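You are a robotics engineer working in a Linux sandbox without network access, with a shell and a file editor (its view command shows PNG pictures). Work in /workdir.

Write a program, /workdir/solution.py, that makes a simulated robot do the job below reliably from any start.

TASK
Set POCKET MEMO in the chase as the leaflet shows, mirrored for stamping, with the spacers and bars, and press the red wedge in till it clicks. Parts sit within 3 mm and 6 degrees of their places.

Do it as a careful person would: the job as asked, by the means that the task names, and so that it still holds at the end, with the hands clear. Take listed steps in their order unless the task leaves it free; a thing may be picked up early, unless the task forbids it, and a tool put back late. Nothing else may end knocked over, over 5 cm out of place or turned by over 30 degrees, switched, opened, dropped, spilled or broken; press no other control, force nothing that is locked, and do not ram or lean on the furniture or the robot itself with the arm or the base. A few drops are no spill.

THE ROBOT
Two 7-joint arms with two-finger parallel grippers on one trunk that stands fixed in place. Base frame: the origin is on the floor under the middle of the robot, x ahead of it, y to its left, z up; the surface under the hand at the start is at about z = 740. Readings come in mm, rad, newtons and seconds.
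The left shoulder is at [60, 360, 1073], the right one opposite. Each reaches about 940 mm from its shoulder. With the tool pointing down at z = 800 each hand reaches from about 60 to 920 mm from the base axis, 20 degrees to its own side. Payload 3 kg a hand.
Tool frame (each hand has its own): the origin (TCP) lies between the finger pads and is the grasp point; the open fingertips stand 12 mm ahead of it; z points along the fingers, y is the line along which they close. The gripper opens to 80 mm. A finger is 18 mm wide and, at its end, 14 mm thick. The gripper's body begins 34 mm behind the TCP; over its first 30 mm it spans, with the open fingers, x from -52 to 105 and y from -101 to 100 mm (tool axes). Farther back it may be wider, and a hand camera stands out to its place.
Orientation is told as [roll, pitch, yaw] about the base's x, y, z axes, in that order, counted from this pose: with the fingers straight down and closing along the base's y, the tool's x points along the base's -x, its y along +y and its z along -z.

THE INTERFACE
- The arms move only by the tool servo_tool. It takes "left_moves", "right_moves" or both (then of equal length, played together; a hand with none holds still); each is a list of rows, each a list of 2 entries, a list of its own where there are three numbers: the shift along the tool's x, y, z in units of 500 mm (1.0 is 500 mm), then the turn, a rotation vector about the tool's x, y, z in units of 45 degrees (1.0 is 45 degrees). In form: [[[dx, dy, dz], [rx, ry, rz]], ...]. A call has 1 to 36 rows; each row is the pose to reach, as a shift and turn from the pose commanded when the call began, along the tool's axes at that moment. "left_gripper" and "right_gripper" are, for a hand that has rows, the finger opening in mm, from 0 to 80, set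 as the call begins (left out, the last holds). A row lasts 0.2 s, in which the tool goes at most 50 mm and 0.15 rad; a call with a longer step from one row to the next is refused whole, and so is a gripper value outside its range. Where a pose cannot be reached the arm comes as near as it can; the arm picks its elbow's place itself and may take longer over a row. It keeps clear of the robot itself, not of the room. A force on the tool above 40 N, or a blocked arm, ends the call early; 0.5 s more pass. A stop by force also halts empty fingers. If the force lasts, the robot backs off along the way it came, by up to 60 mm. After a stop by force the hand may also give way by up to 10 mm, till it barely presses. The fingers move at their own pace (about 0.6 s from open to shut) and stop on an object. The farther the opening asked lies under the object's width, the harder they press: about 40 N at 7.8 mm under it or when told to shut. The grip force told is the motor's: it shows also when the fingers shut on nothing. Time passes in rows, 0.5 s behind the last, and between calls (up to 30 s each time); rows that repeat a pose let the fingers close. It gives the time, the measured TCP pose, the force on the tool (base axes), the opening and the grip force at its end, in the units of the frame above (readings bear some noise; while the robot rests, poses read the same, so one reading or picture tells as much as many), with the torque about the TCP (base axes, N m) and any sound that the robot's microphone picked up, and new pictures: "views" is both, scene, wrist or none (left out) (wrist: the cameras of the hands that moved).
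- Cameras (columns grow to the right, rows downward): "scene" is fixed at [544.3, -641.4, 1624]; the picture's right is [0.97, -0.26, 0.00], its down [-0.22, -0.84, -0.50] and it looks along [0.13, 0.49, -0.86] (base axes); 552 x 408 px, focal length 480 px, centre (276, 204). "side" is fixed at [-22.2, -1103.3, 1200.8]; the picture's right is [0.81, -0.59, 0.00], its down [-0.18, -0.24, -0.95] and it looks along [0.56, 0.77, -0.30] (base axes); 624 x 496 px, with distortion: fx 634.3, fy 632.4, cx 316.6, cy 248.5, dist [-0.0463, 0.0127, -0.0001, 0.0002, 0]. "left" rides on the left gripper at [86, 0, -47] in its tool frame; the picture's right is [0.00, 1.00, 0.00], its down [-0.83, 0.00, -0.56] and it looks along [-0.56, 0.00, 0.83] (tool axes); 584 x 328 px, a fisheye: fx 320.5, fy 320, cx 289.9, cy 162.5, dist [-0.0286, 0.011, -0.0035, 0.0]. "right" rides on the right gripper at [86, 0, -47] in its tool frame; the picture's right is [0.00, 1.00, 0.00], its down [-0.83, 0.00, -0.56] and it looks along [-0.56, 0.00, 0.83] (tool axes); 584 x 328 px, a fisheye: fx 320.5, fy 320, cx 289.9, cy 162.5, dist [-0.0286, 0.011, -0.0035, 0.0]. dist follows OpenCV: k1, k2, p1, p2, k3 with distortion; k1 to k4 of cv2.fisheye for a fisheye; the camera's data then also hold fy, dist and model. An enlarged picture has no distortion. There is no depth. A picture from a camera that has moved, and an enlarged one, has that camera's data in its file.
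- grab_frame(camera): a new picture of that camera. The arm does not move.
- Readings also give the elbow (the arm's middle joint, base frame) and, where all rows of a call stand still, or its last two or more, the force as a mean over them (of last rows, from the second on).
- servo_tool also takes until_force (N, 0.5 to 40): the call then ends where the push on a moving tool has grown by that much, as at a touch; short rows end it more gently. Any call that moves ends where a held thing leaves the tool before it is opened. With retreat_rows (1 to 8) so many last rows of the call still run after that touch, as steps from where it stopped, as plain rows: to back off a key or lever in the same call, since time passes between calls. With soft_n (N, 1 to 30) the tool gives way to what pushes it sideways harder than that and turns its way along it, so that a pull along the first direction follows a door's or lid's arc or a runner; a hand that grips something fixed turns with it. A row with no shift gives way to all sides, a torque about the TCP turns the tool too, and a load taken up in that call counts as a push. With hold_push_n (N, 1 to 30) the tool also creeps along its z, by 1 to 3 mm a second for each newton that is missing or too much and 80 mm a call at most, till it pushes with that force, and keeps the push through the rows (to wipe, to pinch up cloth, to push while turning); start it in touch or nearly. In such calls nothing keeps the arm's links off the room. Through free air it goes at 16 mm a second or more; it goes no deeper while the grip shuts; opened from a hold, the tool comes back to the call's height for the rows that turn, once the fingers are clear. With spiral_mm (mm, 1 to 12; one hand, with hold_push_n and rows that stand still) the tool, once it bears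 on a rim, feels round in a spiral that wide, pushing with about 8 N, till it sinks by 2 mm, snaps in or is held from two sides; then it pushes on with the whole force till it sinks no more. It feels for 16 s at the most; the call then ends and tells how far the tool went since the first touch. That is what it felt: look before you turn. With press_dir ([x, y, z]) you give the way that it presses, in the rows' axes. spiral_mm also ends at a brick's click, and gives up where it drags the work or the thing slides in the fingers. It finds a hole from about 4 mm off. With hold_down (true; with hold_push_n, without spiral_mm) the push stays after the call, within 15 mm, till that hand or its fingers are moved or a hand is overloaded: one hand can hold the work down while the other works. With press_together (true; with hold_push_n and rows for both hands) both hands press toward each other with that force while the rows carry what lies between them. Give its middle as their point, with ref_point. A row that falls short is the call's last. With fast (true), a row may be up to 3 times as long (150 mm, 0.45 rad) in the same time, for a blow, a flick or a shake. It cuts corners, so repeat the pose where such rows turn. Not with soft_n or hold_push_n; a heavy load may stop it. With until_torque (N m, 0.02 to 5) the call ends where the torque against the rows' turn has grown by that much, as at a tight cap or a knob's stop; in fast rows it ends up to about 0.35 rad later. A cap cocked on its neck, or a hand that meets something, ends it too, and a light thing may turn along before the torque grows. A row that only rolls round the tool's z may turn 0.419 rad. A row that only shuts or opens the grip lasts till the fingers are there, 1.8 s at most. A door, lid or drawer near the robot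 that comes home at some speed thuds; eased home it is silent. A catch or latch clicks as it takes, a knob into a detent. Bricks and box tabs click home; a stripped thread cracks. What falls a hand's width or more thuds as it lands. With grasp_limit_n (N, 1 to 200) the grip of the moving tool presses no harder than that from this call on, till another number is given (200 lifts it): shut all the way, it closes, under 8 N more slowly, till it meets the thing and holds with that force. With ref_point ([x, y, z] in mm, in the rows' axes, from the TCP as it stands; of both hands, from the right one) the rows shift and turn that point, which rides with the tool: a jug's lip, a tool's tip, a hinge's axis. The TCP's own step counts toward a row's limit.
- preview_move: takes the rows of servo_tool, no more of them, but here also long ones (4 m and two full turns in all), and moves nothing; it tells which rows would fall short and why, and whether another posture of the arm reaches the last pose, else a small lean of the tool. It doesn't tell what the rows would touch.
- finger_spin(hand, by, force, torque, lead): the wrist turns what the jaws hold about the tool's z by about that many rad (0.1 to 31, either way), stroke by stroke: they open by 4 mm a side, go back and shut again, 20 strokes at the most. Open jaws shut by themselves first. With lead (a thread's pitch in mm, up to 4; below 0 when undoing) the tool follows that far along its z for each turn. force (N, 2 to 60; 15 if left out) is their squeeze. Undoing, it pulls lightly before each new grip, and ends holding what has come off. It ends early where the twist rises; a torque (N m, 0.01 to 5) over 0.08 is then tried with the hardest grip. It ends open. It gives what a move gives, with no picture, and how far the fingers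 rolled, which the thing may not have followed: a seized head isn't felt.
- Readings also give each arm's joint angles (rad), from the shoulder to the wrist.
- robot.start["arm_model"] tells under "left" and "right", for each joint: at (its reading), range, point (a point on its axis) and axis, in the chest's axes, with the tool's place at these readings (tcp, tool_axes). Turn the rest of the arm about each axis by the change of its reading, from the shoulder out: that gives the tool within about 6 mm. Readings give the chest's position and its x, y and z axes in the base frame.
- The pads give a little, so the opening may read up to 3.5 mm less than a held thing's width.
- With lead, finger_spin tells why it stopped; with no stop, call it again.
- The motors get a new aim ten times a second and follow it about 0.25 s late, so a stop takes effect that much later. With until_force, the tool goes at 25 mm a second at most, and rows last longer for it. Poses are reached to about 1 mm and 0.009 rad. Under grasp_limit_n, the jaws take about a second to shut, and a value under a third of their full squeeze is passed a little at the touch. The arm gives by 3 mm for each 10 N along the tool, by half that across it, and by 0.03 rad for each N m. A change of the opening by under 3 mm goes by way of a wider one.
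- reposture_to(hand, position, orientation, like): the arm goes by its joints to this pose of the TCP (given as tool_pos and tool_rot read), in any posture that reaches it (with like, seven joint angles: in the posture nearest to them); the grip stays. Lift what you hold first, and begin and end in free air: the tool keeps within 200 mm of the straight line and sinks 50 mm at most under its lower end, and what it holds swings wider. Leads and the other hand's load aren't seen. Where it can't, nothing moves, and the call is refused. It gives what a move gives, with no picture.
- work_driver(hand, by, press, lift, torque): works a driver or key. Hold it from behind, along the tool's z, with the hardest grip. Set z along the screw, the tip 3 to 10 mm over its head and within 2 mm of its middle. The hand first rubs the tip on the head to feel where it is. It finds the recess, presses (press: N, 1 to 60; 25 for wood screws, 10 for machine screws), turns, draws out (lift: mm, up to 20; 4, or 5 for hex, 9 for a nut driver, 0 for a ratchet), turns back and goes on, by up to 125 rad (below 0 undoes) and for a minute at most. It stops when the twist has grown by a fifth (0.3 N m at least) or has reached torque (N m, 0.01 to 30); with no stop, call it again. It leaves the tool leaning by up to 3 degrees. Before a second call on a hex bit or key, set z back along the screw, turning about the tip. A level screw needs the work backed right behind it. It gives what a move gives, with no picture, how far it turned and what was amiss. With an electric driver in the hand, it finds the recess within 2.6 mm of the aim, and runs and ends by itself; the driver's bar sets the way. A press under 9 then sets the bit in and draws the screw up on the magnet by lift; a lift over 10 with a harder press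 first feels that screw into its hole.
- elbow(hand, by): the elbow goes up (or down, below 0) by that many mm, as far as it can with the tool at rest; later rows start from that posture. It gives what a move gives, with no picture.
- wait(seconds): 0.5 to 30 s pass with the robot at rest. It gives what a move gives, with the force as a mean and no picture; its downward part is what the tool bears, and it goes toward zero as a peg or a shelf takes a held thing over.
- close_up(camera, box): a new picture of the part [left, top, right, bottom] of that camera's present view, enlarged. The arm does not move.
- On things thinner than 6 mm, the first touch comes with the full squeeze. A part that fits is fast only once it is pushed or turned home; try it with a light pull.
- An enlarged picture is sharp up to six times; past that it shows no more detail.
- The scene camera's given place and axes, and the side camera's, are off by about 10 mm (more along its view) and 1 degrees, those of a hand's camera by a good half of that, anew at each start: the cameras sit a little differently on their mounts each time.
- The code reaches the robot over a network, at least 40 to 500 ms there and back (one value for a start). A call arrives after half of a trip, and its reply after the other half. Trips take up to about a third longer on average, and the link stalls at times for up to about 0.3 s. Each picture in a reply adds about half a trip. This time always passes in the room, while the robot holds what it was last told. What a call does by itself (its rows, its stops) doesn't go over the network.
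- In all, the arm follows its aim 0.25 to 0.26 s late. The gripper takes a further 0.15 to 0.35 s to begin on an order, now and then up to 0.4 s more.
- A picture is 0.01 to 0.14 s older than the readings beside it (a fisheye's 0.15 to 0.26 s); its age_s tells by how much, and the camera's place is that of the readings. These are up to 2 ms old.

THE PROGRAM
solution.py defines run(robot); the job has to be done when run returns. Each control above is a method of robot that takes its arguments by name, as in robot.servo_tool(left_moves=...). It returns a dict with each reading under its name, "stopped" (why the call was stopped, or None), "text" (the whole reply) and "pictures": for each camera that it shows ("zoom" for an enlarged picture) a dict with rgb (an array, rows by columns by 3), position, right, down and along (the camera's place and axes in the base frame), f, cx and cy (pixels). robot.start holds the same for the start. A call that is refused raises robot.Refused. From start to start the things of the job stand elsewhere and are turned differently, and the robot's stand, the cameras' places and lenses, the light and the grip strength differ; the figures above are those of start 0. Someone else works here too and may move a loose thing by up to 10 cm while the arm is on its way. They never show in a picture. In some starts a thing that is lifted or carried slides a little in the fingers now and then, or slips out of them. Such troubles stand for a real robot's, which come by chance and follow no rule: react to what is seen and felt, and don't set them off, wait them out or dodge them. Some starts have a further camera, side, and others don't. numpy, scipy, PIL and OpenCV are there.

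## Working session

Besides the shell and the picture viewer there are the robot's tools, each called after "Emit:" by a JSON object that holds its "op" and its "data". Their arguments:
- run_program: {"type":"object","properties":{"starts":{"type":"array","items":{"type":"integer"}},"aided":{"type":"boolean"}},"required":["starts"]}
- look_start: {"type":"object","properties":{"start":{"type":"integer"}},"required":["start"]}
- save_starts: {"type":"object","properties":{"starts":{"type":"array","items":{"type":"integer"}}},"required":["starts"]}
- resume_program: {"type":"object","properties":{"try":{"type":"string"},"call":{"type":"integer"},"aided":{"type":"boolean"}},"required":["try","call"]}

Start 0 reads:
time: 0.0
left_tool_pos: [579.3, 178.7, 995.1]
left_tool_rot: [0.0, 0.0, 0.0]
left_ft_force: [-0.1, 1.3, 0.6]
left_ft_torque: [-0.01, 0.0, -0.03]
left_gripper_width: 79.9
left_gripper_force: 0.0
left_joint angles: [0.211, 0.096, 0.127, 2.157, -0.016, 0.89, 0.347]
left_elbow: [166.1, 325.6, 1380.7]
right_tool_pos: [496.7, -355.5, 982.0]
right_tool_rot: [0.0, 0.0, 0.0]
right_ft_force: [0.2, 0.3, -0.6]
right_ft_torque: [-0.03, 0.02, 0.01]
right_gripper_width: 79.9
right_gripper_force: 0.0
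right_joint angles: [0.003, -0.204, 0.007, 2.552, 0.002, 0.794, 0.009]
right_elbow: [77.0, -359.5, 1397.5]
chest position: [0.1, -0.1, 1073.0]
chest axes: [[1.0, 0.0, 0.0], [0.0, 1.0, 0.0], [0.0, 0.0, 1.0]]
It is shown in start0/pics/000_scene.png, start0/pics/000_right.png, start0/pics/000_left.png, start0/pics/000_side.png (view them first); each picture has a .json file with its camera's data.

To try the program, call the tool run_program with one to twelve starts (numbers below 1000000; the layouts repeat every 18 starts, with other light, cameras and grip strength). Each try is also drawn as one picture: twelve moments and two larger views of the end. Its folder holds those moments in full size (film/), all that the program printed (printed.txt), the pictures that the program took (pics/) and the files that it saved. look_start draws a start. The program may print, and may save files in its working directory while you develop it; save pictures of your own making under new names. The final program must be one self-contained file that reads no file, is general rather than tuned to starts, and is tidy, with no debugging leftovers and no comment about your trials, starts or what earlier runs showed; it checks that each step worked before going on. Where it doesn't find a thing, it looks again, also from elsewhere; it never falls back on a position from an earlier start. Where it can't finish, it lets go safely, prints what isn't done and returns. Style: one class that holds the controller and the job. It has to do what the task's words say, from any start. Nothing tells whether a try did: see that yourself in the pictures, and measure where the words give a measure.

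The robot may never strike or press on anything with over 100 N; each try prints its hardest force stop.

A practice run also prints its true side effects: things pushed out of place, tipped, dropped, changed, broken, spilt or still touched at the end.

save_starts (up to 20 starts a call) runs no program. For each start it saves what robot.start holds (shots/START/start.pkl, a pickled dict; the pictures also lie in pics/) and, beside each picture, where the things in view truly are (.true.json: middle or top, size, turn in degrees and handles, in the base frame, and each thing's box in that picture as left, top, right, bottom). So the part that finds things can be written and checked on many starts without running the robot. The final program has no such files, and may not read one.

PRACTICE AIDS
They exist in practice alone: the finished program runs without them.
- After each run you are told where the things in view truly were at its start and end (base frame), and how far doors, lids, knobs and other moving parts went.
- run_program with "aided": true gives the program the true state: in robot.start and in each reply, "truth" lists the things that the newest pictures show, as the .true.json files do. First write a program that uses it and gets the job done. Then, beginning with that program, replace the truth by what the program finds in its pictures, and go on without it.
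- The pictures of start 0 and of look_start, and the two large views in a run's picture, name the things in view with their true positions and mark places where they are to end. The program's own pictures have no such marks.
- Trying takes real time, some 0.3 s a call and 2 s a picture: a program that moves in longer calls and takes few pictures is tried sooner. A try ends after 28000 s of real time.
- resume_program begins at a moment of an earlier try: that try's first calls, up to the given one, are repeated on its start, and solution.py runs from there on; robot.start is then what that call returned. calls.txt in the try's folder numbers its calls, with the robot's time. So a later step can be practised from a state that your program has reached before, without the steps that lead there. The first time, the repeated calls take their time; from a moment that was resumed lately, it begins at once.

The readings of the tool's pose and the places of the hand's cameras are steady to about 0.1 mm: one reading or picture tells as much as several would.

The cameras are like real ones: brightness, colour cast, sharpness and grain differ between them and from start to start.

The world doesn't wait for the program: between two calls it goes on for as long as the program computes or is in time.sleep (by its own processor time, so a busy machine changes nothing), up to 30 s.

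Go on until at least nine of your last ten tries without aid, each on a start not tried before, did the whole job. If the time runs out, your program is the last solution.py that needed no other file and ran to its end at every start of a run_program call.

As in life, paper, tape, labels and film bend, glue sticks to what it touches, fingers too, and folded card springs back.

```bash
cd /workdir; ls -laR . | head -60; cat start0/pics/*.json; nproc; free -g
```

```text
.:
total 16
drwxr-xr-x  4 agent agent 4096 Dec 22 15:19 .
drwxr-xr-x 22 root  root  4096 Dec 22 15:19 ..
drwxr-xr-x  2 agent agent 4096 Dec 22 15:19 pics
drwxr-xr-x  3 agent agent 4096 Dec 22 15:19 start0

./pics:
total 8
drwxr-xr-x 2 agent agent 4096 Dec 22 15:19 .
drwxr-xr-x 4 agent agent 4096 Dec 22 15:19 ..

./start0:
total 12
drwxr-xr-x 3 agent agent 4096 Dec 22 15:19 .
drwxr-xr-x 4 agent agent 4096 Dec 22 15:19 ..
drwxr-xr-x 2 agent agent 4096 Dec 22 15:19 pics

./start0/pics:
total 1244
drwxr-xr-x 2 agent agent   4096 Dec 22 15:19 .
drwxr-xr-x 3 agent agent   4096 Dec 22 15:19 ..
-rw-r--r-- 1 agent agent    263 Jan  1  1970 000_left.json
-rw-r--r-- 1 agent agent 242368 Jan  1  1970 000_left.png
-rw-r--r-- 1 agent agent    268 Jan  1  1970 000_right.json
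-rw-r--r-- 1 agent agent 239128 Jan  1  1970 000_right.png
-rw-r--r-- 1 agent agent    196 Jan  1  1970 000_scene.json
-rw-r--r-- 1 agent agent 343150 Jan  1  1970 000_scene.png
-rw-r--r-- 1 agent agent    275 Jan  1  1970 000_side.json
-rw-r--r-- 1 agent agent 414115 Jan  1  1970 000_side.png
{"position": [493.8, 178.9, 1041.8], "right": [-0.0003, 1.0, 0.001], "down": [0.826, -0.0003, 0.5636], "along": [0.5636, 0.001, -0.826], "f": 320.5, "cx": 289.9, "cy": 162.5, "fy": 320.0, "dist": [-0.0286, 0.011, -0.0035, 0.0], "model": "fisheye", "age_s": 0.213}{"position": [410.3, -354.9, 1029.1], "right": [-0.0002, 1.0, 0.0013], "down": [0.8257, -0.0006, 0.5641], "along": [0.5641, 0.0012, -0.8257], "f": 320.5, "cx": 289.9, "cy": 162.5, "fy": 320.0, "dist": [-0.0286, 0.011, -0.0035, 0.0], "model": "fisheye", "age_s": 0.229}{"position": [544.3, -641.4, 1624.0], "right": [0.9669, -0.2552, 0.0], "down": [-0.2206, -0.8359, -0.5026], "along": [0.1283, 0.486, -0.8645], "f": 480.5, "cx": 276.0, "cy": 204.0, "age_s": 0.105}{"position": [-22.2, -1103.3, 1200.8], "right": [0.808, -0.5892, 0.0], "down": [-0.1768, -0.2425, -0.9539], "along": [0.562, 0.7708, -0.3001], "f": 634.3, "cx": 316.6, "cy": 248.5, "fy": 632.4, "dist": [-0.0463, 0.0127, -0.0001, 0.0002, 0], "model": "radial", "age_s": 0.053}2
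               total        used        free      shared  buff/cache   available
Mem:               3           0           3           0           0           3
Swap:              0           0           0
```

View /workdir/start0/pics/000_scene.png

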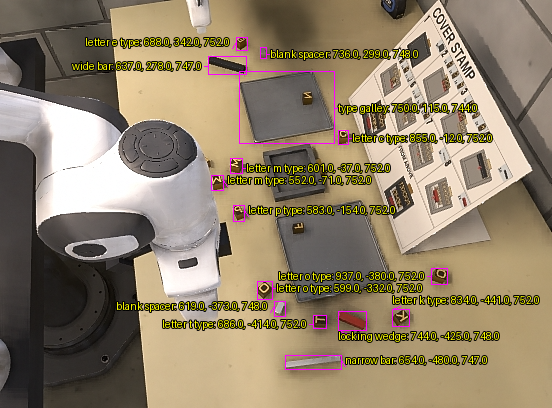

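View /workdir/start0/pics/000_right.png

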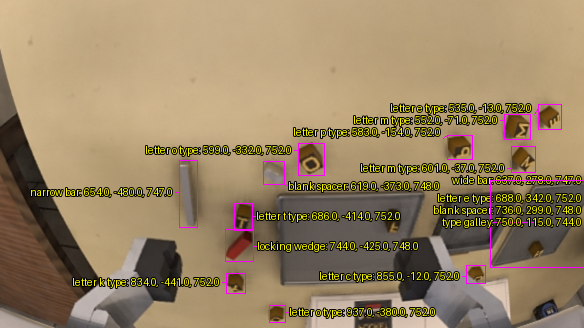

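View /workdir/start0/pics/000_left.png

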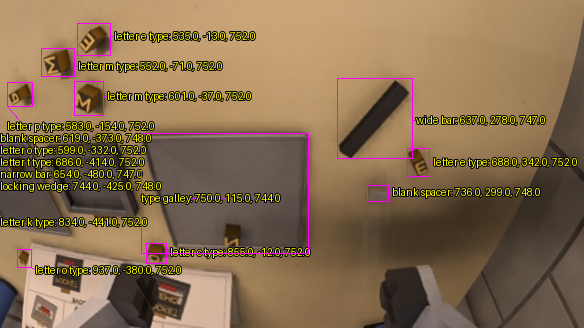

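View /workdir/start0/pics/000_side.png

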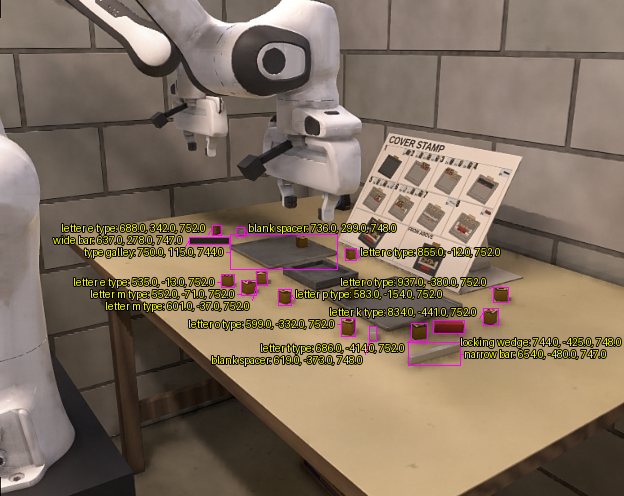

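Emit:
{"op": "save_starts", "data": {"starts": [0,1,2,3,4,5,6,7,8,9,10,11,12,13,14,15,16,17]}}

```text
shots/0: start.pkl, pics/000_scene.true.json, pics/000_right.true.json, pics/000_left.true.json, pics/000_side.true.json
shots/1: start.pkl, pics/000_scene.true.json, pics/000_right.true.json, pics/000_left.true.json, pics/000_side.true.json
shots/2: start.pkl, pics/000_scene.true.json, pics/000_right.true.json, pics/000_left.true.json, pics/000_side.true.json
shots/3: start.pkl, pics/000_scene.true.json, pics/000_right.true.json, pics/000_left.true.json, pics/000_side.true.json
shots/4: start.pkl, pics/000_scene.true.json, pics/000_right.true.json, pics/000_left.true.json, pics/000_side.true.json
shots/5: start.pkl, pics/000_scene.true.json, pics/000_right.true.json, pics/000_left.true.json, pics/000_side.true.json
shots/6: start.pkl, pics/000_scene.true.json, pics/000_right.true.json, pics/000_left.true.json, pics/000_side.true.json
shots/7: start.pkl, pics/000_scene.true.json, pics/000_right.true.json, pics/000_left.true.json, pics/000_side.true.json
shots/8: start.pkl, pics/000_scene.true.json, pics/000_right.true.json, pics/000_left.true.json, pics/000_side.true.json
shots/9: start.pkl, pics/000_scene.true.json, pics/000_right.true.json, pics/000_left.true.json, pics/000_side.true.json
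shots/10: start.pkl, pics/000_scene.true.json, pics/000_right.true.json, pics/000_left.true.json, pics/000_side.true.json
shots/11: start.pkl, pics/000_scene.true.json, pics/000_right.true.json, pics/000_left.true.json, pics/000_side.true.json
shots/12: start.pkl, pics/000_scene.true.json, pics/000_right.true.json, pics/000_left.true.json, pics/000_side.true.json
shots/13: start.pkl, pics/000_scene.true.json, pics/000_right.true.json, pics/000_left.true.json, pics/000_side.true.json
shots/14: start.pkl, pics/000_scene.true.json, pics/000_right.true.json, pics/000_left.true.json, pics/000_side.true.json
shots/15: start.pkl, pics/000_scene.true.json, pics/000_right.true.json, pics/000_left.true.json, pics/000_side.true.json
shots/16: start.pkl, pics/000_scene.true.json, pics/000_right.true.json, pics/000_left.true.json, pics/000_side.true.json
shots/17: start.pkl, pics/000_scene.true.json, pics/000_right.true.json, pics/000_left.true.json, pics/000_side.true.json
```

```bash
cd /workdir; cat > solution.py <<'EOF'
import pickle
def run(robot):
    s = robot.start
    print({k:v for k,v in s.items() if k not in ('pictures',)})
    r = robot.close_up(camera='scene', box=[340,0,552,260])
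    print(r['text'])
    r = robot.close_up(camera='side', box=[350,120,530,290])
    r = robot.close_up(camera='scene', box=[250,130,340,210])
    print([m for m in dir(robot) if not m.startswith('_')])
EOF
python3 -c "import cv2, scipy, numpy, sys; print(cv2.__version__, scipy.__version__, numpy.__version__, sys.version)"; pip list 2>/dev/null
```

```text
4.12.0 1.16.1 2.3.5 3.13.15 (main, Aug  5 2026, 12:25:43) [GCC 15.3.0]
```

Emit:
{"op": "run_program", "data": {"starts": [0], "aided": true}}

```text
start 0: the program ran to its end; ended at 1 s after 3 calls; force stops 0; side effects: none; picture: runs/002_start0/film.png
truly, at the start (base frame, mm): letter p type middle [583.0, -154.0, 752.0], turned 12.0 degrees; letter o type middle [937.0, -380.0, 752.0], turned -124.0 degrees; letter c type middle [855.0, -12.0, 752.0], turned 173.0 degrees; letter k type middle [834.0, -441.0, 752.0], turned -73.0 degrees; letter e type middle [535.0, -13.0, 752.0], turned 36.0 degrees; letter t type middle [686.0, -414.0, 752.0], turned 72.0 degrees; blank spacer middle [619.0, -373.0, 748.0], turned -37.0 degrees; letter m type middle [552.0, -71.0, 752.0], turned -179.0 degrees; letter e type middle [688.0, 342.0, 752.0], turned -59.0 degrees; letter m type middle [601.0, -37.0, 752.0], turned 62.0 degrees; letter o type middle [599.0, -332.0, 752.0], turned 123.0 degrees; blank spacer middle [736.0, 299.0, 748.0], turned 177.0 degrees; wide bar middle [637.0, 278.0, 747.0], turned 146.0 degrees; narrow bar middle [654.0, -480.0, 747.0], turned 174.0 degrees; locking wedge middle [744.0, -425.0, 748.0], turned -37.0 degrees; type galley middle [750.0, 115.0, 744.0], turned -90.0 degrees
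truly, at the end (base frame, mm): letter p type middle [583.0, -154.0, 752.0], turned 12.0 degrees; letter o type middle [937.0, -380.0, 752.0], turned -124.0 degrees; letter c type middle [855.0, -12.0, 752.0], turned 173.0 degrees; letter k type middle [834.0, -441.0, 752.0], turned -73.0 degrees; letter e type middle [535.0, -13.0, 752.0], turned 36.0 degrees; letter t type middle [686.0, -414.0, 752.0], turned 72.0 degrees; blank spacer middle [619.0, -373.0, 748.0], turned -37.0 degrees; letter m type middle [552.0, -71.0, 752.0], turned -179.0 degrees; letter e type middle [688.0, 342.0, 752.0], turned -59.0 degrees; letter m type middle [601.0, -37.0, 752.0], turned 62.0 degrees; letter o type middle [599.0, -332.0, 752.0], turned 123.0 degrees; blank spacer middle [736.0, 299.0, 748.0], turned 177.0 degrees; wide bar middle [637.0, 278.0, 747.0], turned 146.0 degrees; narrow bar middle [654.0, -480.0, 747.0], turned 174.0 degrees; locking wedge middle [744.0, -425.0, 748.0], turned -37.0 degrees; type galley middle [750.0, 115.0, 744.0], turned -90.0 degrees
, 'size': [21.0, 22.0, 23.0], 'yaw': 62.0, 'tilt': 0, 'foot_top_z': [740.0, 763.0]}, {'name': 'letter o type', 'centre': [599.0, -332.0, 752.0], 'size': [19.0, 22.0, 23.0], 'yaw': 123.0, 'tilt': 0, 'foot_top_z': [740.0, 763.0]}, {'name': 'blank spacer', 'centre': [736.0, 299.0, 748.0], 'size': [11.0, 22.0, 17.0], 'yaw': 177.0, 'tilt': 0, 'foot_top_z': [740.0, 757.0]}, {'name': 'wide bar', 'centre': [637.0, 278.0, 747.0], 'size': [98.0, 16.0, 14.0], 'yaw': 146.0, 'tilt': 0, 'foot_top_z': [740.0, 754.0]}, {'name': 'narrow bar', 'centre': [654.0, -480.0, 747.0], 'size': [98.0, 10.0, 14.0], 'yaw': 174.0, 'tilt': 0, 'foot_top_z': [740.0, 754.0]}, {'name': 'locking wedge', 'centre': [744.0, -425.0, 748.0], 'size':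 [50.0, 14.0, 17.0], 'yaw': -37.0, 'tilt': 0, 'foot_top_z': [740.0, 757.0]}, {'name': 'type galley', 'centre': [750.0, 115.0, 744.0], 'size': [190.0, 190.0, 9.0], 'yaw': -90.0, 'tilt': 0, 'foot_top_z': [740.0, 749.0]}], 'arm_model': {'left': {'at': [0.21066, 0.09512, 0.12689, 2.1574, -0.01553, 0.88977, 0.34697], 'range': [[-2.86234, 2.86234], [-1.72788, 1.72788], [-2.86234, 2.86234], [0.10472, 3.03687], [-2.86234, 2.86234], [-0.57596, 3.12414], [-3.64774, 2.07694]], 'point': [[60.0, 360.0, 0.0], [60.0, 360.0, 0.0], [89.4, 353.7, 314.6], [166.8, 326.5, 306.8], [496.7, 208.6, 129.1], [496.7, 208.6, 129.1], [579.4, 178.7, 22.1]], 'axis': [[0.0, 0.0, -1.0], [0.2092, 0.9779, 0.0], [-0.0929, 0.0199, -0.9955], [0.3308, 0.9436, -0.012], [-0.7306, 0.2641, 0.6296], [0.3399, 0.9404, 0.0], [0.0001, 0.0, 1.0]], 'slides': [False, False, False, False, False, False, False], 'tcp': [579.4, 178.7, -77.9], 'tool_axes': [[-1.0, 0.0, 0.0001], [0.0, 1.0, 0.0], [-0.0001, 0.0, -1.0]]}, 'right': {'at': [0.00401, -0.20385, 0.00646, 2.55115, 0.00192, 0.7943, 0.00908], 'range': [[-2.86234, 2.86234], [-1.72788, 1.72788], [-2.86234, 2.86234], [0.10472, 3.03687], [-2.86234, 2.86234], [-0.57596, 3.12414], [-3.64774, 2.07694]], 'point': [[60.0, -360.0, 0.0], [60.0, -360.0, 0.0], [-4.0, -360.3, 309.5], [76.8, -359.4, 326.2], [408.6, -356.2, 115.9], [408.6, -356.2, 115.9], [496.6, -355.4, 8.9]], 'axis': [[0.0, 0.0, 1.0], [-0.0041, 1.0, 0.0], [-0.2024, -0.0008, 0.9793], [-0.0104, 0.9999, -0.0013], [0.7133, 0.0065, -0.7008], [-0.0091, 1.0, 0.0], [0.0, 0.0, -1.0]], 'slides': [False, False, False, False, False, False, False], 'tcp': [496.6, -355.4, -91.1], 'tool_axes': [[-1.0, 0.0, 0.0], [0.0, 1.0, 0.0], [0.0, 0.0, -1.0]]}}}
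1.57 times; it has an f, cx and cy of its own
['Refused', 'start']
```

```bash
cd /workdir; ls shots/0 shots/0/pics; cat shots/0/pics/000_scene.true.json; which gcc g++ cc; python3 -c "import torch" ; python3 -c "import sklearn"; python3 -c "import matplotlib"; fc-list | head; find / -name "*.ttf" -o -name "*.otf" 2>/dev/null | head
```

```text
shots/0:
pics
start.pkl

shots/0/pics:
000_left.json
000_left.png
000_left.true.json
000_right.json
000_right.png
000_right.true.json
000_scene.json
000_scene.png
000_scene.true.json
000_side.json
000_side.png
000_side.true.json
which: no g++ in (/usr/local/sbin:/usr/local/bin:/usr/sbin:/usr/bin:/sbin:/bin)
which: no cc in (/usr/local/sbin:/usr/local/bin:/usr/sbin:/usr/bin:/sbin:/bin)
Traceback (most recent call last):
  File "<string>", line 1, in <module>
    import torch
ModuleNotFoundError: No module named 'torch'
Traceback (most recent call last):
  File "<string>", line 1, in <module>
    import sklearn
ModuleNotFoundError: No module named 'sklearn'
Traceback (most recent call last):
  File "<string>", line 1, in <module>
    import matplotlib
ModuleNotFoundError: No module named 'matplotlib'
bash: fc-list: command not found
```

```bash
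cd /workdir; ls -R runs | head -50; cat runs/002_start0/calls.txt; head -c 3000 runs/002_start0/printed.txt
```

```text
runs:
002_start0

runs/002_start0:
calls.txt
film
film.png
pics
printed.txt
solution.py

runs/002_start0/film:
00_0s.png
01_0s.png
02_0s.png
03_0s.png
04_0s.png
05_0s.png
06_1s.png
07_1s.png
08_1s.png
09_1s.png
10_1s.png
11_1s.png

runs/002_start0/pics:
000_left.json
000_left.png
000_right.json
000_right.png
000_scene.json
000_scene.png
000_side.json
000_side.png
001_zoom.json
001_zoom.png
002_zoom.json
002_zoom.png
003_zoom.json
003_zoom.png
1 0.1 s close_up
2 0.5 s close_up
3 0.8 s close_up
{'stopped': None, 'text': 'time: 0.0\nleft_tool_pos: [579.3, 178.7, 995.1]\nleft_tool_rot: [0.0, 0.0, 0.0]\nleft_ft_force: [-0.1, 1.3, 0.6]\nleft_ft_torque: [-0.01, 0.0, -0.03]\nleft_gripper_width: 79.9\nleft_gripper_force: 0.0\nleft_joint angles: [0.211, 0.096, 0.127, 2.157, -0.016, 0.89, 0.347]\nleft_elbow: [166.1, 325.6, 1380.7]\nright_tool_pos: [496.7, -355.5, 982.0]\nright_tool_rot: [0.0, 0.0, 0.0]\nright_ft_force: [0.2, 0.3, -0.6]\nright_ft_torque: [-0.03, 0.02, 0.01]\nright_gripper_width: 79.9\nright_gripper_force: 0.0\nright_joint angles: [0.003, -0.204, 0.007, 2.552, 0.002, 0.794, 0.009]\nright_elbow: [77.0, -359.5, 1397.5]\nchest position: [0.1, -0.1, 1073.0]\nchest axes: [[1.0, 0.0, 0.0], [0.0, 1.0, 0.0], [0.0, 0.0, 1.0]]', 'time': 0.0, 'left_tool_pos': [579.3, 178.7, 995.1], 'left_tool_rot': [0.0, 0.0, 0.0], 'left_ft_force': [-0.1, 1.3, 0.6], 'left_ft_torque': [-0.01, 0.0, -0.03], 'left_gripper_width': 79.9, 'left_gripper_force': 0.0, 'left_joint angles': [0.211, 0.096, 0.127, 2.157, -0.016, 0.89, 0.347], 'left_elbow': [166.1, 325.6, 1380.7], 'right_tool_pos': [496.7, -355.5, 982.0], 'right_tool_rot': [0.0, 0.0, 0.0], 'right_ft_force': [0.2, 0.3, -0.6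], 'right_ft_torque': [-0.03, 0.02, 0.01], 'right_gripper_width': 79.9, 'right_gripper_force': 0.0, 'right_joint angles': [0.003, -0.204, 0.007, 2.552, 0.002, 0.794, 0.009], 'right_elbow': [77.0, -359.5, 1397.5], 'chest position': [0.1, -0.1, 1073.0], 'chest axes': [[1.0, 0.0, 0.0], [0.0, 1.0, 0.0], [0.0, 0.0, 1.0]], 'truth': [{'name': 'letter p type', 'centre': [583.0, -154.0, 752.0], 'size': [15.0, 22.0, 23.0], 'yaw': 12.0, 'tilt': 0, 'foot_top_z': [740.0, 763.0]}, {'name': 'letter o type', 'centre': [937.0, -380.0, 752.0], 'size': [19.0, 22.0, 23.0], 'yaw': -124.0, 'tilt': 0, 'foot_top_z': [740.0, 763.0]}, {'name': 'letter c type', 'centre': [855.0, -12.0, 752.0], 'size': [17.0, 22.0, 23.0], 'yaw': 173.0, 'tilt': 0, 'foot_top_z': [740.0, 763.0]}, {'name': 'letter k type', 'centre': [834.0, -441.0, 752.0], 'size': [18.0, 22.0, 23.0], 'yaw': -73.0, 'tilt': 0, 'foot_top_z': [740.0, 763.0]}, {'name': 'letter e type', 'centre': [535.0, -13.0, 752.0], 'size': [14.0, 22.0, 23.0], 'yaw': 36.0, 'tilt': 0, 'foot_top_z': [740.0, 763.0]}, {'name': 'letter t type', 'centre': [686.0, -414.0, 752.0], 'size': [16.0, 22.0, 23.0], 'yaw': 72.0, 'tilt': 0, 'foot_top_z': [740.0, 763.0]}, {'name': 'blank spacer', 'centre': [619.0, -373.0, 748.0], 'size': [11.0, 22.0, 17.0], 'yaw': -37.0, 'tilt': 0, 'foot_top_z': [740.0, 757.0]}, {'name': 'letter m type', 'centre': [552.0, -71.0, 752.0], 'size': [21.0, 22.0, 23.0], 'yaw': -179.0, 'tilt': 0, 'foot_top_z': [740.0, 763.0]}, {'name': 'letter e type', 'centre': [688.0, 342.0, 752.0], 'size': [14.0, 22.0, 23.0], 'yaw': -59.0, 'tilt': 0, 'foot_top_z': [740.0, 763.0]}, {'name': 'letter m type', 'centre': [601.0, -37.0, 752.0], 'size': [21.0, 22.0, 23.0], 'yaw': 62.0, 'tilt': 0, 'foot_top_z': [740.0, 763.0]}, {'name': 'letter o type', 'centre': [599.0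, -332.0, 752.0]
```

View /workdir/runs/002_start0/film.png

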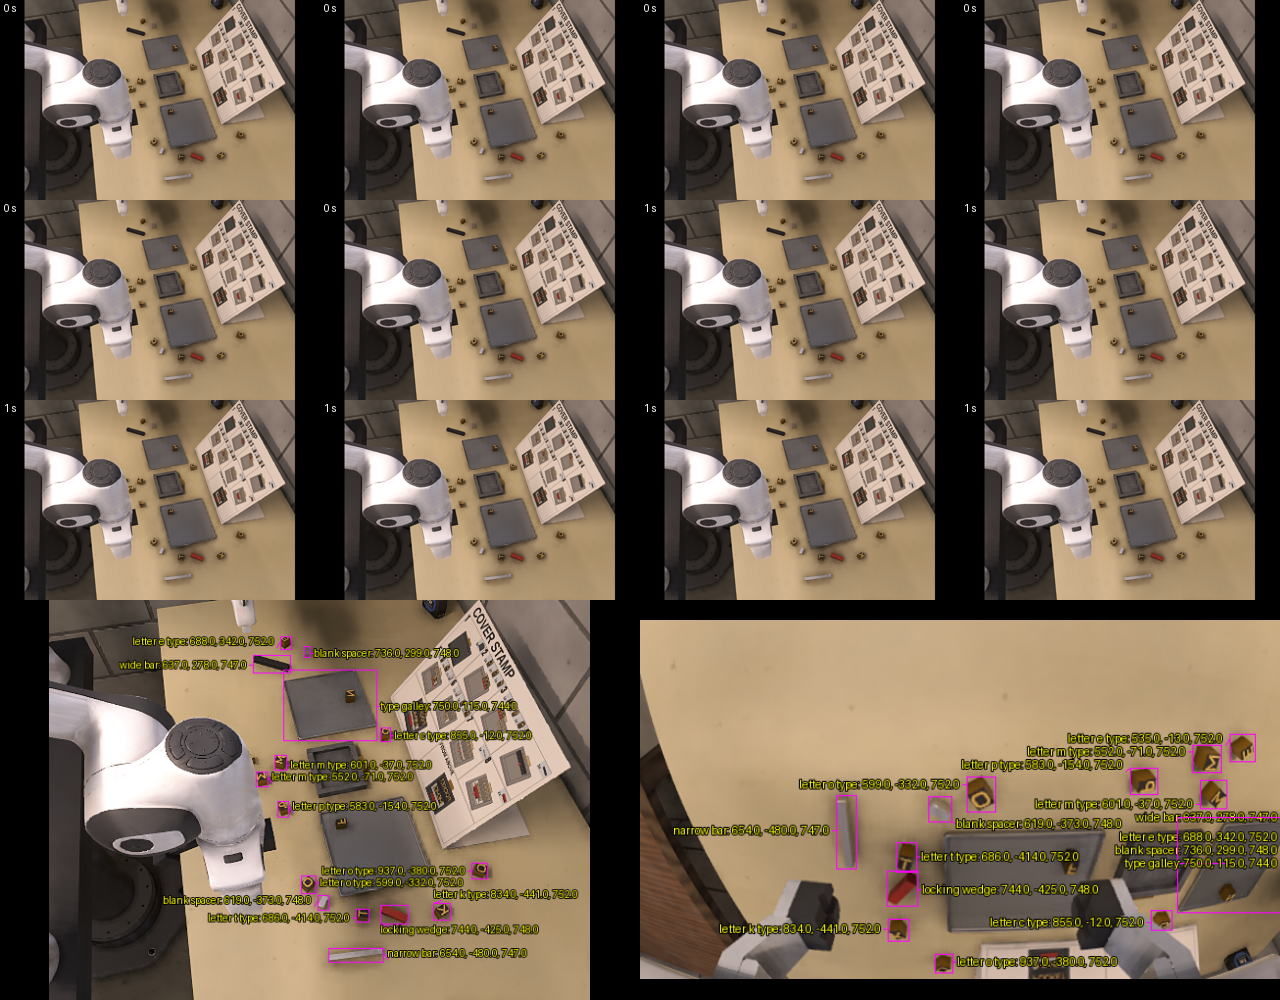

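View /workdir/runs/002_start0/pics/001_zoom.png

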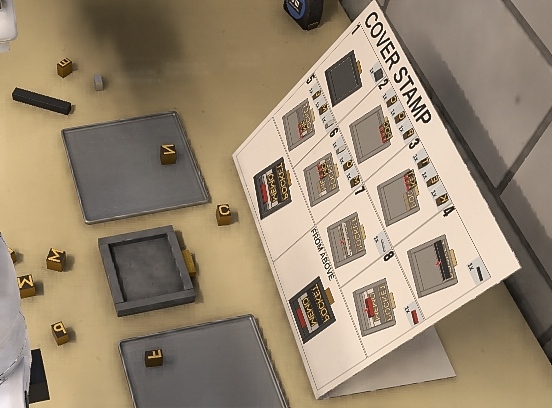

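View /workdir/runs/002_start0/pics/002_zoom.png

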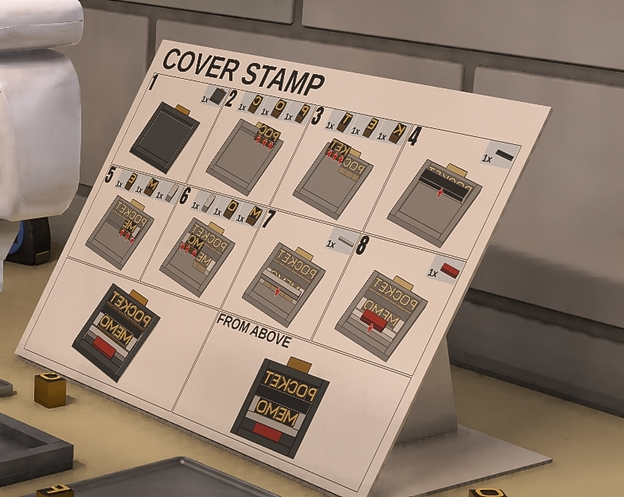

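View /workdir/runs/002_start0/pics/003_zoom.png

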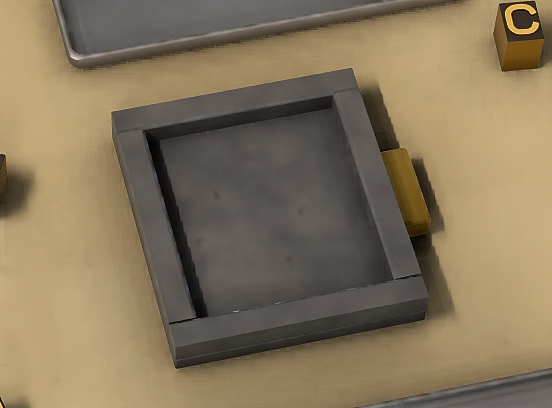

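```bash
cd /workdir; cat > solution.py <<'EOF'
def run(robot):
    # side zoom 002 had box [350,120,530,290] -> scale 2.917 centred 440,205
    def bx(u0,v0,u1,v1):
        f=lambda u,v:(440+(u-312)/2.917,205+(v-248)/2.917)
        return [*f(u0,v0),*f(u1,v1)]
    for b in [(120,60,320,210),(290,90,540,260),(70,150,270,310),(230,200,480,370),(50,270,200,400),(200,320,370,470)]:
        r = robot.close_up(camera='side', box=bx(*b)); print(r['text'])
EOF
python3 - <<'EOF'
import json,glob,pickle
for s in range(18):
    d=pickle.load(open(f'/workdir/shots/{s}/start.pkl','rb'))
    print(s, d['left_tool_pos'], d['right_tool_pos'], d['chest position'], list(d['pictures']), d['pictures']['scene']['position'])
    seen={}
    for f in glob.glob(f'/workdir/shots/{s}/pics/*.true.json'):
        for t in json.load(open(f))['things']:
            seen[(t['name'],tuple(t['centre']))]=t
    print('   ', '; '.join(f"{t['name'].replace('letter ','').replace(' type','')} {[int(x) for x in t['centre']]} {int(t['yaw'])}" + (f" tilt{t['tilt']}" if t['tilt'] else '') for t in seen.values()))
    print('   ', sorted(set((t['name'].replace('letter ','').replace(' type',''),tuple(int(x) for x in t['size'])) for t in seen.values())) if s<3 else hash(tuple(sorted(set((t['name'],tuple(t['size'])) for t in seen.values())))))
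EOF
```

```text
0 [579.3, 178.7, 995.1] [496.7, -355.5, 982.0] [0.1, -0.1, 1073.0] ['scene', 'right', 'left', 'side'] [ 544.3 -641.4 1624. ]
    p [583, -154, 752] 12; o [937, -380, 752] -124; c [855, -12, 752] 173; k [834, -441, 752] -73; e [535, -13, 752] 36; t [686, -414, 752] 72; blank spacer [619, -373, 748] -37; m [552, -71, 752] -179; e [688, 342, 752] -59; m [601, -37, 752] 62; o [599, -332, 752] 123; blank spacer [736, 299, 748] 177; wide bar [637, 278, 747] 146; narrow bar [654, -480, 747] 174; locking wedge [744, -425, 748] -37; type galley [750, 115, 744] -90
    [('blank spacer', (11, 22, 17)), ('c', (17, 22, 23)), ('e', (14, 22, 23)), ('k', (18, 22, 23)), ('locking wedge', (50, 14, 17)), ('m', (21, 22, 23)), ('narrow bar', (98, 10, 14)), ('o', (19, 22, 23)), ('p', (15, 22, 23)), ('t', (16, 22, 23)), ('type galley', (190, 190, 9)), ('wide bar', (98, 16, 14))]
1 [553.1, 1.6, 1020.8] [408.2, -441.3, 1064.3] [0.0, -0.1, 1072.9] ['scene', 'right', 'left', 'side'] [ 980.6  186.1 1620.7]
    p [790, -503, 752] 170; o [756, -81, 752] 144; c [575, 182, 752] -80; k [748, -474, 752] 91; e [585, 234, 752] -87; t [709, -351, 756] -145; blank spacer [628, -460, 748] -115; m [610, 103, 756] -91; e [721, 204, 752] 110; m [491, 200, 752] 3; o [480, -169, 752] 27; blank spacer [709, 122, 752] 96; wide bar [489, -96, 747] -27; narrow bar [607, -579, 747] -99; locking wedge [703, -467, 748] 95; type galley [652, 58, 744] -90
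    [('blank spacer', (11, 22, 17)), ('c', (17, 22, 23)), ('e', (14, 22, 23)), ('k', (18, 22, 23)), ('locking wedge', (50, 14, 17)), ('m', (21, 22, 23)), ('narrow bar', (98, 10, 14)), ('o', (19, 22, 23)), ('p', (15, 22, 23)), ('t', (16, 22, 23)), ('type galley', (190, 190, 9)), ('wide bar', (98, 16, 14))]
2 [579.9, 236.8, 980.2] [631.5, -272.6, 984.4] [-0.0, 0.0, 1073.0] ['scene', 'right', 'left', 'side'] [ 842.5  563.3 1586.8]
    p [578, -374, 752] 1; o [401, -190, 752] -48; c [539, 314, 752] -42; k [521, 28, 752] 9; e [589, 336, 752] 54; t [459, -244, 752] 85; blank spacer [771, -147, 748] -144; m [634, 260, 756] -140; e [623, 103, 752] 89; m [590, 198, 756] -171; o [626, -364, 752] -171; blank spacer [713, 77, 748] 10; wide bar [548, 393, 747] -25; narrow bar [842, -208, 747] -131; locking wedge [711, -401, 748] 79; type galley [650, 215, 744] -90
    [('blank spacer', (11, 22, 17)), ('c', (17, 22, 23)), ('e', (14, 22, 23)), ('k', (18, 22, 23)), ('locking wedge', (50, 14, 17)), ('m', (21, 22, 23)), ('narrow bar', (98, 10, 14)), ('o', (19, 22, 23)), ('p', (15, 22, 23)), ('t', (16, 22, 23)), ('type galley', (190, 190, 9)), ('wide bar', (98, 16, 14))]
3 [479.7, 73.1, 1042.1] [435.2, -351.4, 1002.2] [0.2, -0.1, 1072.9] ['scene', 'right', 'left', 'side'] [ 117.5 -796.5 1402.5]
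    p [776, -405, 752] 165; o [767, -459, 752] -50; c [634, 263, 752] 0; k [507, -339, 752] -52; e [480, 45, 752] -129; t [527, -63, 752] -94; blank spacer [720, -318, 752] 171; m [460, -48, 752] -45; e [731, -138, 752] -175; m [372, 63, 752] -176; o [461, -293, 752] 122; blank spacer [511, -174, 748] -158; wide bar [435, 305, 747] 22; narrow bar [658, -440, 747] -23; locking wedge [495, -415, 748] 35; f [595, -220, 756] -95
    7347560419545493293
4 [652.7, 13.4, 1057.2] [431.4, -432.8, 1066.5] [0.0, -0.0, 1072.9] ['scene', 'right', 'left', 'side'] [ 837.6 -980.7 1862.6]
    p [823, -310, 752] 109; o [602, -463, 752] -120; c [573, 110, 756] 170; k [481, -457, 752] -99; e [448, 53, 752] 47; t [646, -487, 752] 38; blank spacer [643, -286, 752] -145; m [443, 99, 752] -69; e [490, 82, 752] -125; m [512, -56, 752] -76; o [722, -324, 756] 28; blank spacer [741, -143, 748] -140; wide bar [479, 150, 747] -176; narrow bar [483, -165, 747] -40; locking wedge [830, -492, 748] 113; n [705, 65, 756] -96
    -5052070434638860504
5 [616.6, 286.9, 1073.0] [455.2, -251.1, 1084.7] [0.0, 0.1, 1072.9] ['scene', 'right', 'left', 'side'] [ 314.4 -809.8 1446.2]
    p [512, -53, 752] 44; o [776, -306, 756] -141; c [772, 48, 752] -36; k [785, -75, 752] -109; e [535, 204, 752] -135; t [712, -214, 756] 153; blank spacer [623, -431, 748] -96; m [562, -152, 752] 51; e [704, 201, 756] 24; m [659, 101, 756] -170; o [714, -292, 756] -9; blank spacer [621, 324, 748] 140; wide bar [760, 353, 747] 178; narrow bar [469, -374, 747] 27; locking wedge [796, -439, 748] -37; type galley [689, 184, 744] -84
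    5366372230117750959
6 [559.4, 176.7, 1017.5] [477.6, -346.9, 1075.4] [-0.1, 0.1, 1072.9] ['scene', 'right', 'left', 'side'] [1043.5 -517.3 1614.9]
    p [640, -448, 752] 18; o [674, -355, 752] -66; c [867, 291, 752] 2; k [807, -293, 752] 123; e [552, 206, 752] 100; t [692, -201, 756] 145; blank spacer [809, -357, 748] -161; m [597, 364, 752] 88; e [686, 432, 752] 161; m [781, 5, 752] -139; o [606, -394, 752] 131; blank spacer [579, -21, 748] 142; wide bar [684, 363, 747] 34; narrow bar [724, -410, 747] 92; locking wedge [474, -103, 748] 34; type galley [700, 215, 744] -90
    5366372230117750959
7 [622.0, 207.9, 1063.5] [507.6, -301.6, 1080.6] [0.1, -0.0, 1072.9] ['scene', 'right', 'left', 'side'] [ 145.6   -3.3 1769. ]
    p [457, -290, 752] -79; o [444, 43, 752] 166; c [438, 218, 752] 178; k [466, -131, 752] 104; e [574, 220, 756] 71; t [643, -491, 752] 173; blank spacer [535, -315, 752] 36; m [433, -65, 752] 95; e [433, 337, 752] 69; m [710, 307, 752] 17; o [685, -87, 752] 10; blank spacer [542, 304, 748] 77; wide bar [608, 324, 747] -113; narrow bar [468, -443, 747] -107; locking wedge [778, -391, 748] -26; n [666, 154, 756] -99
    -5052070434638860504
8 [656.7, 214.0, 1072.6] [448.5, -284.7, 1038.3] [0.1, -0.0, 1073.0] ['scene', 'right', 'left', 'side'] [ 220.8  602.1 1514.6]
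    p [873, -307, 752] -96; o [704, -482, 752] -107; c [702, 221, 756] -93; k [656, -271, 756] 0; e [544, 100, 752] 86; t [529, 37, 752] 36; blank spacer [744, -399, 748] 142; m [858, 250, 752] 32; e [750, 326, 752] -65; m [800, 34, 752] 97; o [773, -77, 752] -76; blank spacer [587, 277, 748] 176; wide bar [635, 432, 747] 124; narrow bar [659, -404, 747] 86; locking wedge [705, -423, 748] 78; type galley [713, 181, 744] -91
    5366372230117750959
9 [570.8, 193.4, 1011.0] [436.5, -274.4, 1054.0] [-0.1, -0.1, 1072.9] ['scene', 'right', 'left', 'side'] [1023.4 -619.4 1586.5]
    p [793, -146, 752] 98; o [734, -390, 752] 136; c [863, 257, 752] 112; k [681, -285, 756] -47; e [665, 291, 752] 20; t [581, -116, 752] 30; blank spacer [801, -445, 748] -81; m [816, 291, 752] -43; e [503, 148, 752] -133; m [674, 115, 756] -143; o [675, -425, 752] 25; blank spacer [520, 26, 748] 172; wide bar [586, 259, 747] 26; narrow bar [651, -529, 747] 170; locking wedge [573, -376, 748] -106; type galley [700, 115, 744] -90
    5366372230117750959
10 [567.6, 355.1, 979.5] [579.2, -178.7, 1009.9] [-0.0, -0.2, 1072.8] ['scene', 'right', 'left', 'side'] [ 903.2  -80.3 1755.8]
    p [801, 11, 752] 153; o [614, -291, 752] -41; c [788, 436, 752] -96; k [771, -273, 752] -116; e [596, 404, 752] 84; t [551, 52, 752] 162; blank spacer [822, -221, 748] -150; m [473, 214, 752] -69; e [546, 376, 752] -101; m [787, 340, 756] 85; o [828, -276, 752] 77; blank spacer [582, 119, 748] -174; wide bar [712, 454, 747] 117; narrow bar [553, -164, 747] 92; locking wedge [683, -263, 748] 162; f [645, -70, 756] -95
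    7347560419545493293
11 [525.6, 149.0, 1084.4] [530.4, -273.2, 1047.2] [-0.0, 0.0, 1073.0] ['scene', 'right', 'left', 'side'] [  25.1  654.  1502.4]
    p [365, -308, 752] 64; o [444, -129, 752] -57; c [707, 406, 752] -61; k [813, -213, 752] 31; e [607, 313, 756] -46; t [749, -126, 752] 54; blank spacer [467, -194, 748] -90; m [520, 421, 752] -154; e [384, 231, 752] 2; m [650, 149, 752] 65; o [626, -181, 756] -174; blank spacer [737, 191, 748] 134; wide bar [439, 153, 747] 138; narrow bar [731, -278, 747] -56; locking wedge [651, -289, 748] 90; type chase [577, 70, 749] -90
    -4173376333720266242
12 [589.1, 140.3, 986.4] [528.3, -245.0, 1065.9] [0.1, -0.0, 1072.9] ['scene', 'right', 'left', 'side'] [ 759.6 -717.1 1556.4]
    p [688, -85, 752] -17; o [654, -251, 756] 55; c [434, -152, 752] -109; k [552, -407, 752] 113; e [441, 67, 752] 103; t [668, 16, 752] 48; blank spacer [458, -314, 748] -121; m [432, -69, 752] -120; e [614, 306, 752] 2; m [609, 241, 756] 157; o [386, -244, 752] 117; blank spacer [414, 301, 748] 113; wide bar [401, 255, 747] 14; narrow bar [779, -397, 747] -110; locking wedge [677, -382, 748] -138; n [655, 165, 756] -96
    -5052070434638860504
13 [479.6, 72.7, 1041.5] [482.1, -286.2, 1069.4] [0.1, -0.1, 1072.9] ['scene', 'right', 'left', 'side'] [ 910.9  301.5 1738.8]
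    p [800, -435, 752] 47; o [746, -341, 752] 22; c [412, -77, 752] -124; k [388, -191, 752] 121; e [526, 80, 756] 144; t [406, -280, 752] -46; blank spacer [563, -340, 752] -31; m [453, 1, 752] 76; e [532, 128, 756] -164; m [703, -64, 752] 13; o [706, -107, 752] 123; blank spacer [509, -9, 746] -80 tilt90; wide bar [569, 322, 747] 48; narrow bar [638, -439, 747] -177; locking wedge [761, -512, 748] 133; type galley [600, 109, 744] -90
    5366372230117750959
14 [480.4, 66.2, 1027.9] [397.6, -327.1, 1085.1] [0.1, 0.1, 1073.0] ['scene', 'right', 'left', 'side'] [ 391.9 -860.4 1364.8]
    p [785, -349, 752] 21; o [917, -273, 752] -78; c [646, 348, 752] 150; k [832, -264, 752] 63; e [561, 37, 752] -7; t [646, -290, 756] -164; blank spacer [717, -129, 748] 2; m [450, 60, 752] -69; e [756, -106, 752] 167; m [535, -31, 752] 41; o [587, -443, 752] -158; blank spacer [436, 270, 748] 77; wide bar [388, 49, 747] 85; narrow bar [701, -477, 747] 84; locking wedge [843, -364, 748] -171; type galley [654, 146, 744] -92
    5366372230117750959
15 [595.2, 350.1, 1014.8] [516.0, -167.2, 1082.1] [-0.1, 0.1, 1073.1] ['scene', 'right', 'left', 'side'] [ 260.9 -766.1 1507.3]
    p [556, 5, 752] 43; o [498, -66, 752] 67; c [774, -67, 752] -30; k [570, -60, 752] -154; e [768, 335, 752] -14; t [728, -170, 752] -54; blank spacer [509, -185, 748] 113; m [780, 27, 756] -58; e [586, 307, 752] 94; m [558, 263, 752] -4; o [731, -243, 756] 143; blank spacer [788, -150, 748] 13; wide bar [686, 272, 747] -31; narrow bar [557, -433, 747] -157; locking wedge [765, -478, 748] 147; f [663, -225, 756] -98
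    7347560419545493293
16 [591.9, 194.9, 1007.3] [497.8, -246.9, 1011.4] [-0.1, 0.1, 1072.9] ['scene', 'right', 'left', 'side'] [ 273.5 -692.9 1502.7]
    p [517, -146, 752] -37; o [795, -370, 752] -58; c [509, -40, 752] 110; k [852, -281, 752] -31; e [557, 80, 752] -108; t [426, -368, 752] -138; blank spacer [660, -430, 748] -143; m [477, 25, 752] 175; e [618, 157, 756] 164; m [435, 283, 752] 128; o [689, -306, 756] 0; blank spacer [495, 160, 748] -139; wide bar [550, 391, 747] -92; narrow bar [540, -409, 747] 128; locking wedge [393, -247, 748] -122; type galley [638, 174, 744] -98
    5366372230117750959
17 [607.0, 264.0, 1017.2] [593.0, -247.6, 1074.5] [-0.0, 0.0, 1073.0] ['scene', 'right', 'left', 'side'] [ 327.3 -954.1 1646.4]
    p [555, -95, 752] -9; o [696, -201, 756] 67; c [799, 28, 752] -88; k [796, -363, 752] 123; e [665, 342, 752] 176; t [697, -363, 752] -72; blank spacer [706, -148, 752] -142; m [604, 73, 752] -67; e [804, -55, 752] -175; m [725, 133, 756] 81; o [562, -36, 752] -119; blank spacer [504, -53, 748] 174; wide bar [492, 262, 747] 54; narrow bar [519, -293, 747] 111; locking wedge [926, -240, 748] 129; type galley [717, 202, 744] -87
    5366372230117750959
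```

Emit:
{"op": "run_program", "data": {"starts": [0]}}

```text
start 0: the program ran to its end; ended at 2 s after 6 calls; force stops 0; side effects: none; picture: runs/003_start0/film.png
truly, at the start (base frame, mm): letter p type middle [583.0, -154.0, 752.0], turned 12.0 degrees; letter o type middle [937.0, -380.0, 752.0], turned -124.0 degrees; letter c type middle [855.0, -12.0, 752.0], turned 173.0 degrees; letter k type middle [834.0, -441.0, 752.0], turned -73.0 degrees; letter e type middle [535.0, -13.0, 752.0], turned 36.0 degrees; letter t type middle [686.0, -414.0, 752.0], turned 72.0 degrees; blank spacer middle [619.0, -373.0, 748.0], turned -37.0 degrees; letter m type middle [552.0, -71.0, 752.0], turned -179.0 degrees; letter e type middle [688.0, 342.0, 752.0], turned -59.0 degrees; letter m type middle [601.0, -37.0, 752.0], turned 62.0 degrees; letter o type middle [599.0, -332.0, 752.0], turned 123.0 degrees; blank spacer middle [736.0, 299.0, 748.0], turned 177.0 degrees; wide bar middle [637.0, 278.0, 747.0], turned 146.0 degrees; narrow bar middle [654.0, -480.0, 747.0], turned 174.0 degrees; locking wedge middle [744.0, -425.0, 748.0], turned -37.0 degrees; type galley middle [750.0, 115.0, 744.0], turned -90.0 degrees
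truly, at the end (base frame, mm): letter p type middle [583.0, -154.0, 752.0], turned 12.0 degrees; letter o type middle [937.0, -380.0, 752.0], turned -124.0 degrees; letter c type middle [855.0, -12.0, 752.0], turned 173.0 degrees; letter k type middle [834.0, -441.0, 752.0], turned -73.0 degrees; letter e type middle [535.0, -13.0, 752.0], turned 36.0 degrees; letter t type middle [686.0, -414.0, 752.0], turned 72.0 degrees; blank spacer middle [619.0, -373.0, 748.0], turned -37.0 degrees; letter m type middle [552.0, -71.0, 752.0], turned -179.0 degrees; letter e type middle [688.0, 342.0, 752.0], turned -59.0 degrees; letter m type middle [601.0, -37.0, 752.0], turned 62.0 degrees; letter o type middle [599.0, -332.0, 752.0], turned 123.0 degrees; blank spacer middle [736.0, 299.0, 748.0], turned 177.0 degrees; wide bar middle [637.0, 278.0, 747.0], turned 146.0 degrees; narrow bar middle [654.0, -480.0, 747.0], turned 174.0 degrees; locking wedge middle [744.0, -425.0, 748.0], turned -37.0 degrees; type galley middle [750.0, 115.0, 744.0], turned -90.0 degrees
9.07 times; it has an f, cx and cy of its own
7.20 times; it has an f, cx and cy of its own
9.00 times; it has an f, cx and cy of its own
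7.23 times; it has an f, cx and cy of its own
11.10 times; it has an f, cx and cy of its own
9.61 times; it has an f, cx and cy of its own
```

```bash
cd /workdir; python3 - <<'EOF'
import cv2, numpy as np
ims=[cv2.imread(f'runs/003_start0/pics/00{i}_zoom.png') for i in range(1,7)]
print([i.shape for i in ims])
ims=[i[:496,:624] for i in ims]
cv2.imwrite('pics/leaf1.png',np.vstack([np.hstack(ims[0:2]),np.hstack(ims[2:4])]))
cv2.imwrite('pics/leaf2.png',cv2.resize(np.hstack(ims[4:6]),None,fx=1.3,fy=1.3,interpolation=cv2.INTER_CUBIC))
EOF
grep -h -o '{"name": "\(type chase\|letter [fn] type\)[^}]*}' shots/*/pics/000_scene.true.json; grep -o '{"name": "blank[^}]*}' shots/13/pics/000_scene.true.json
```

```text
[(497, 624, 3), (497, 624, 3), (497, 624, 3), (497, 624, 3), (497, 624, 3), (497, 624, 3)]
{"name": "letter f type", "centre": [645.0, -70.0, 756.0], "size": [13.0, 22.0, 23.0], "yaw": -95.0, "tilt": 0, "foot_top_z": [744.0, 767.0], "box": [228, 213, 237, 227]}
{"name": "type chase", "centre": [577.0, 70.0, 749.0], "size": [123.0, 123.0, 19.0], "yaw": -90.0, "tilt": 0, "foot_top_z": [740.0, 759.0], "box": [229, 168, 314, 233]}
{"name": "letter n type", "centre": [655.0, 165.0, 756.0], "size": [20.0, 22.0, 23.0], "yaw": -96.0, "tilt": 0, "foot_top_z": [744.0, 767.0], "box": [390, 125, 403, 139]}
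{"name": "letter f type", "centre": [663.0, -225.0, 756.0], "size": [13.0, 22.0, 23.0], "yaw": -98.0, "tilt": 0, "foot_top_z": [744.0, 767.0], "box": [333, 232, 346, 247]}
{"name": "letter f type", "centre": [595.0, -220.0, 756.0], "size": [13.0, 22.0, 23.0], "yaw": -95.0, "tilt": 0, "foot_top_z": [744.0, 767.0], "box": [327, 236, 339, 249]}
{"name": "letter n type", "centre": [705.0, 65.0, 756.0], "size": [20.0, 22.0, 23.0], "yaw": -96.0, "tilt": 0, "foot_top_z": [744.0, 767.0], "box": [383, 140, 394, 153]}
{"name": "letter n type", "centre": [666.0, 154.0, 756.0], "size": [20.0, 22.0, 23.0], "yaw": -99.0, "tilt": 0, "foot_top_z": [744.0, 767.0], "box": [175, 146, 187, 160]}
{"name": "blank spacer", "centre": [563.0, -340.0, 752.0], "size": [11.0, 22.0, 17.0], "yaw": -31.0, "tilt": 0, "foot_top_z": [744.0, 761.0], "box": [243, 132, 248, 143]}
{"name": "blank spacer", "centre": [509.0, -9.0, 746.0], "size": [11.0, 22.0, 17.0], "yaw": -80.0, "tilt": 90, "foot_top_z": [740.0, 751.0], "box": [333, 214, 345, 226]}
```

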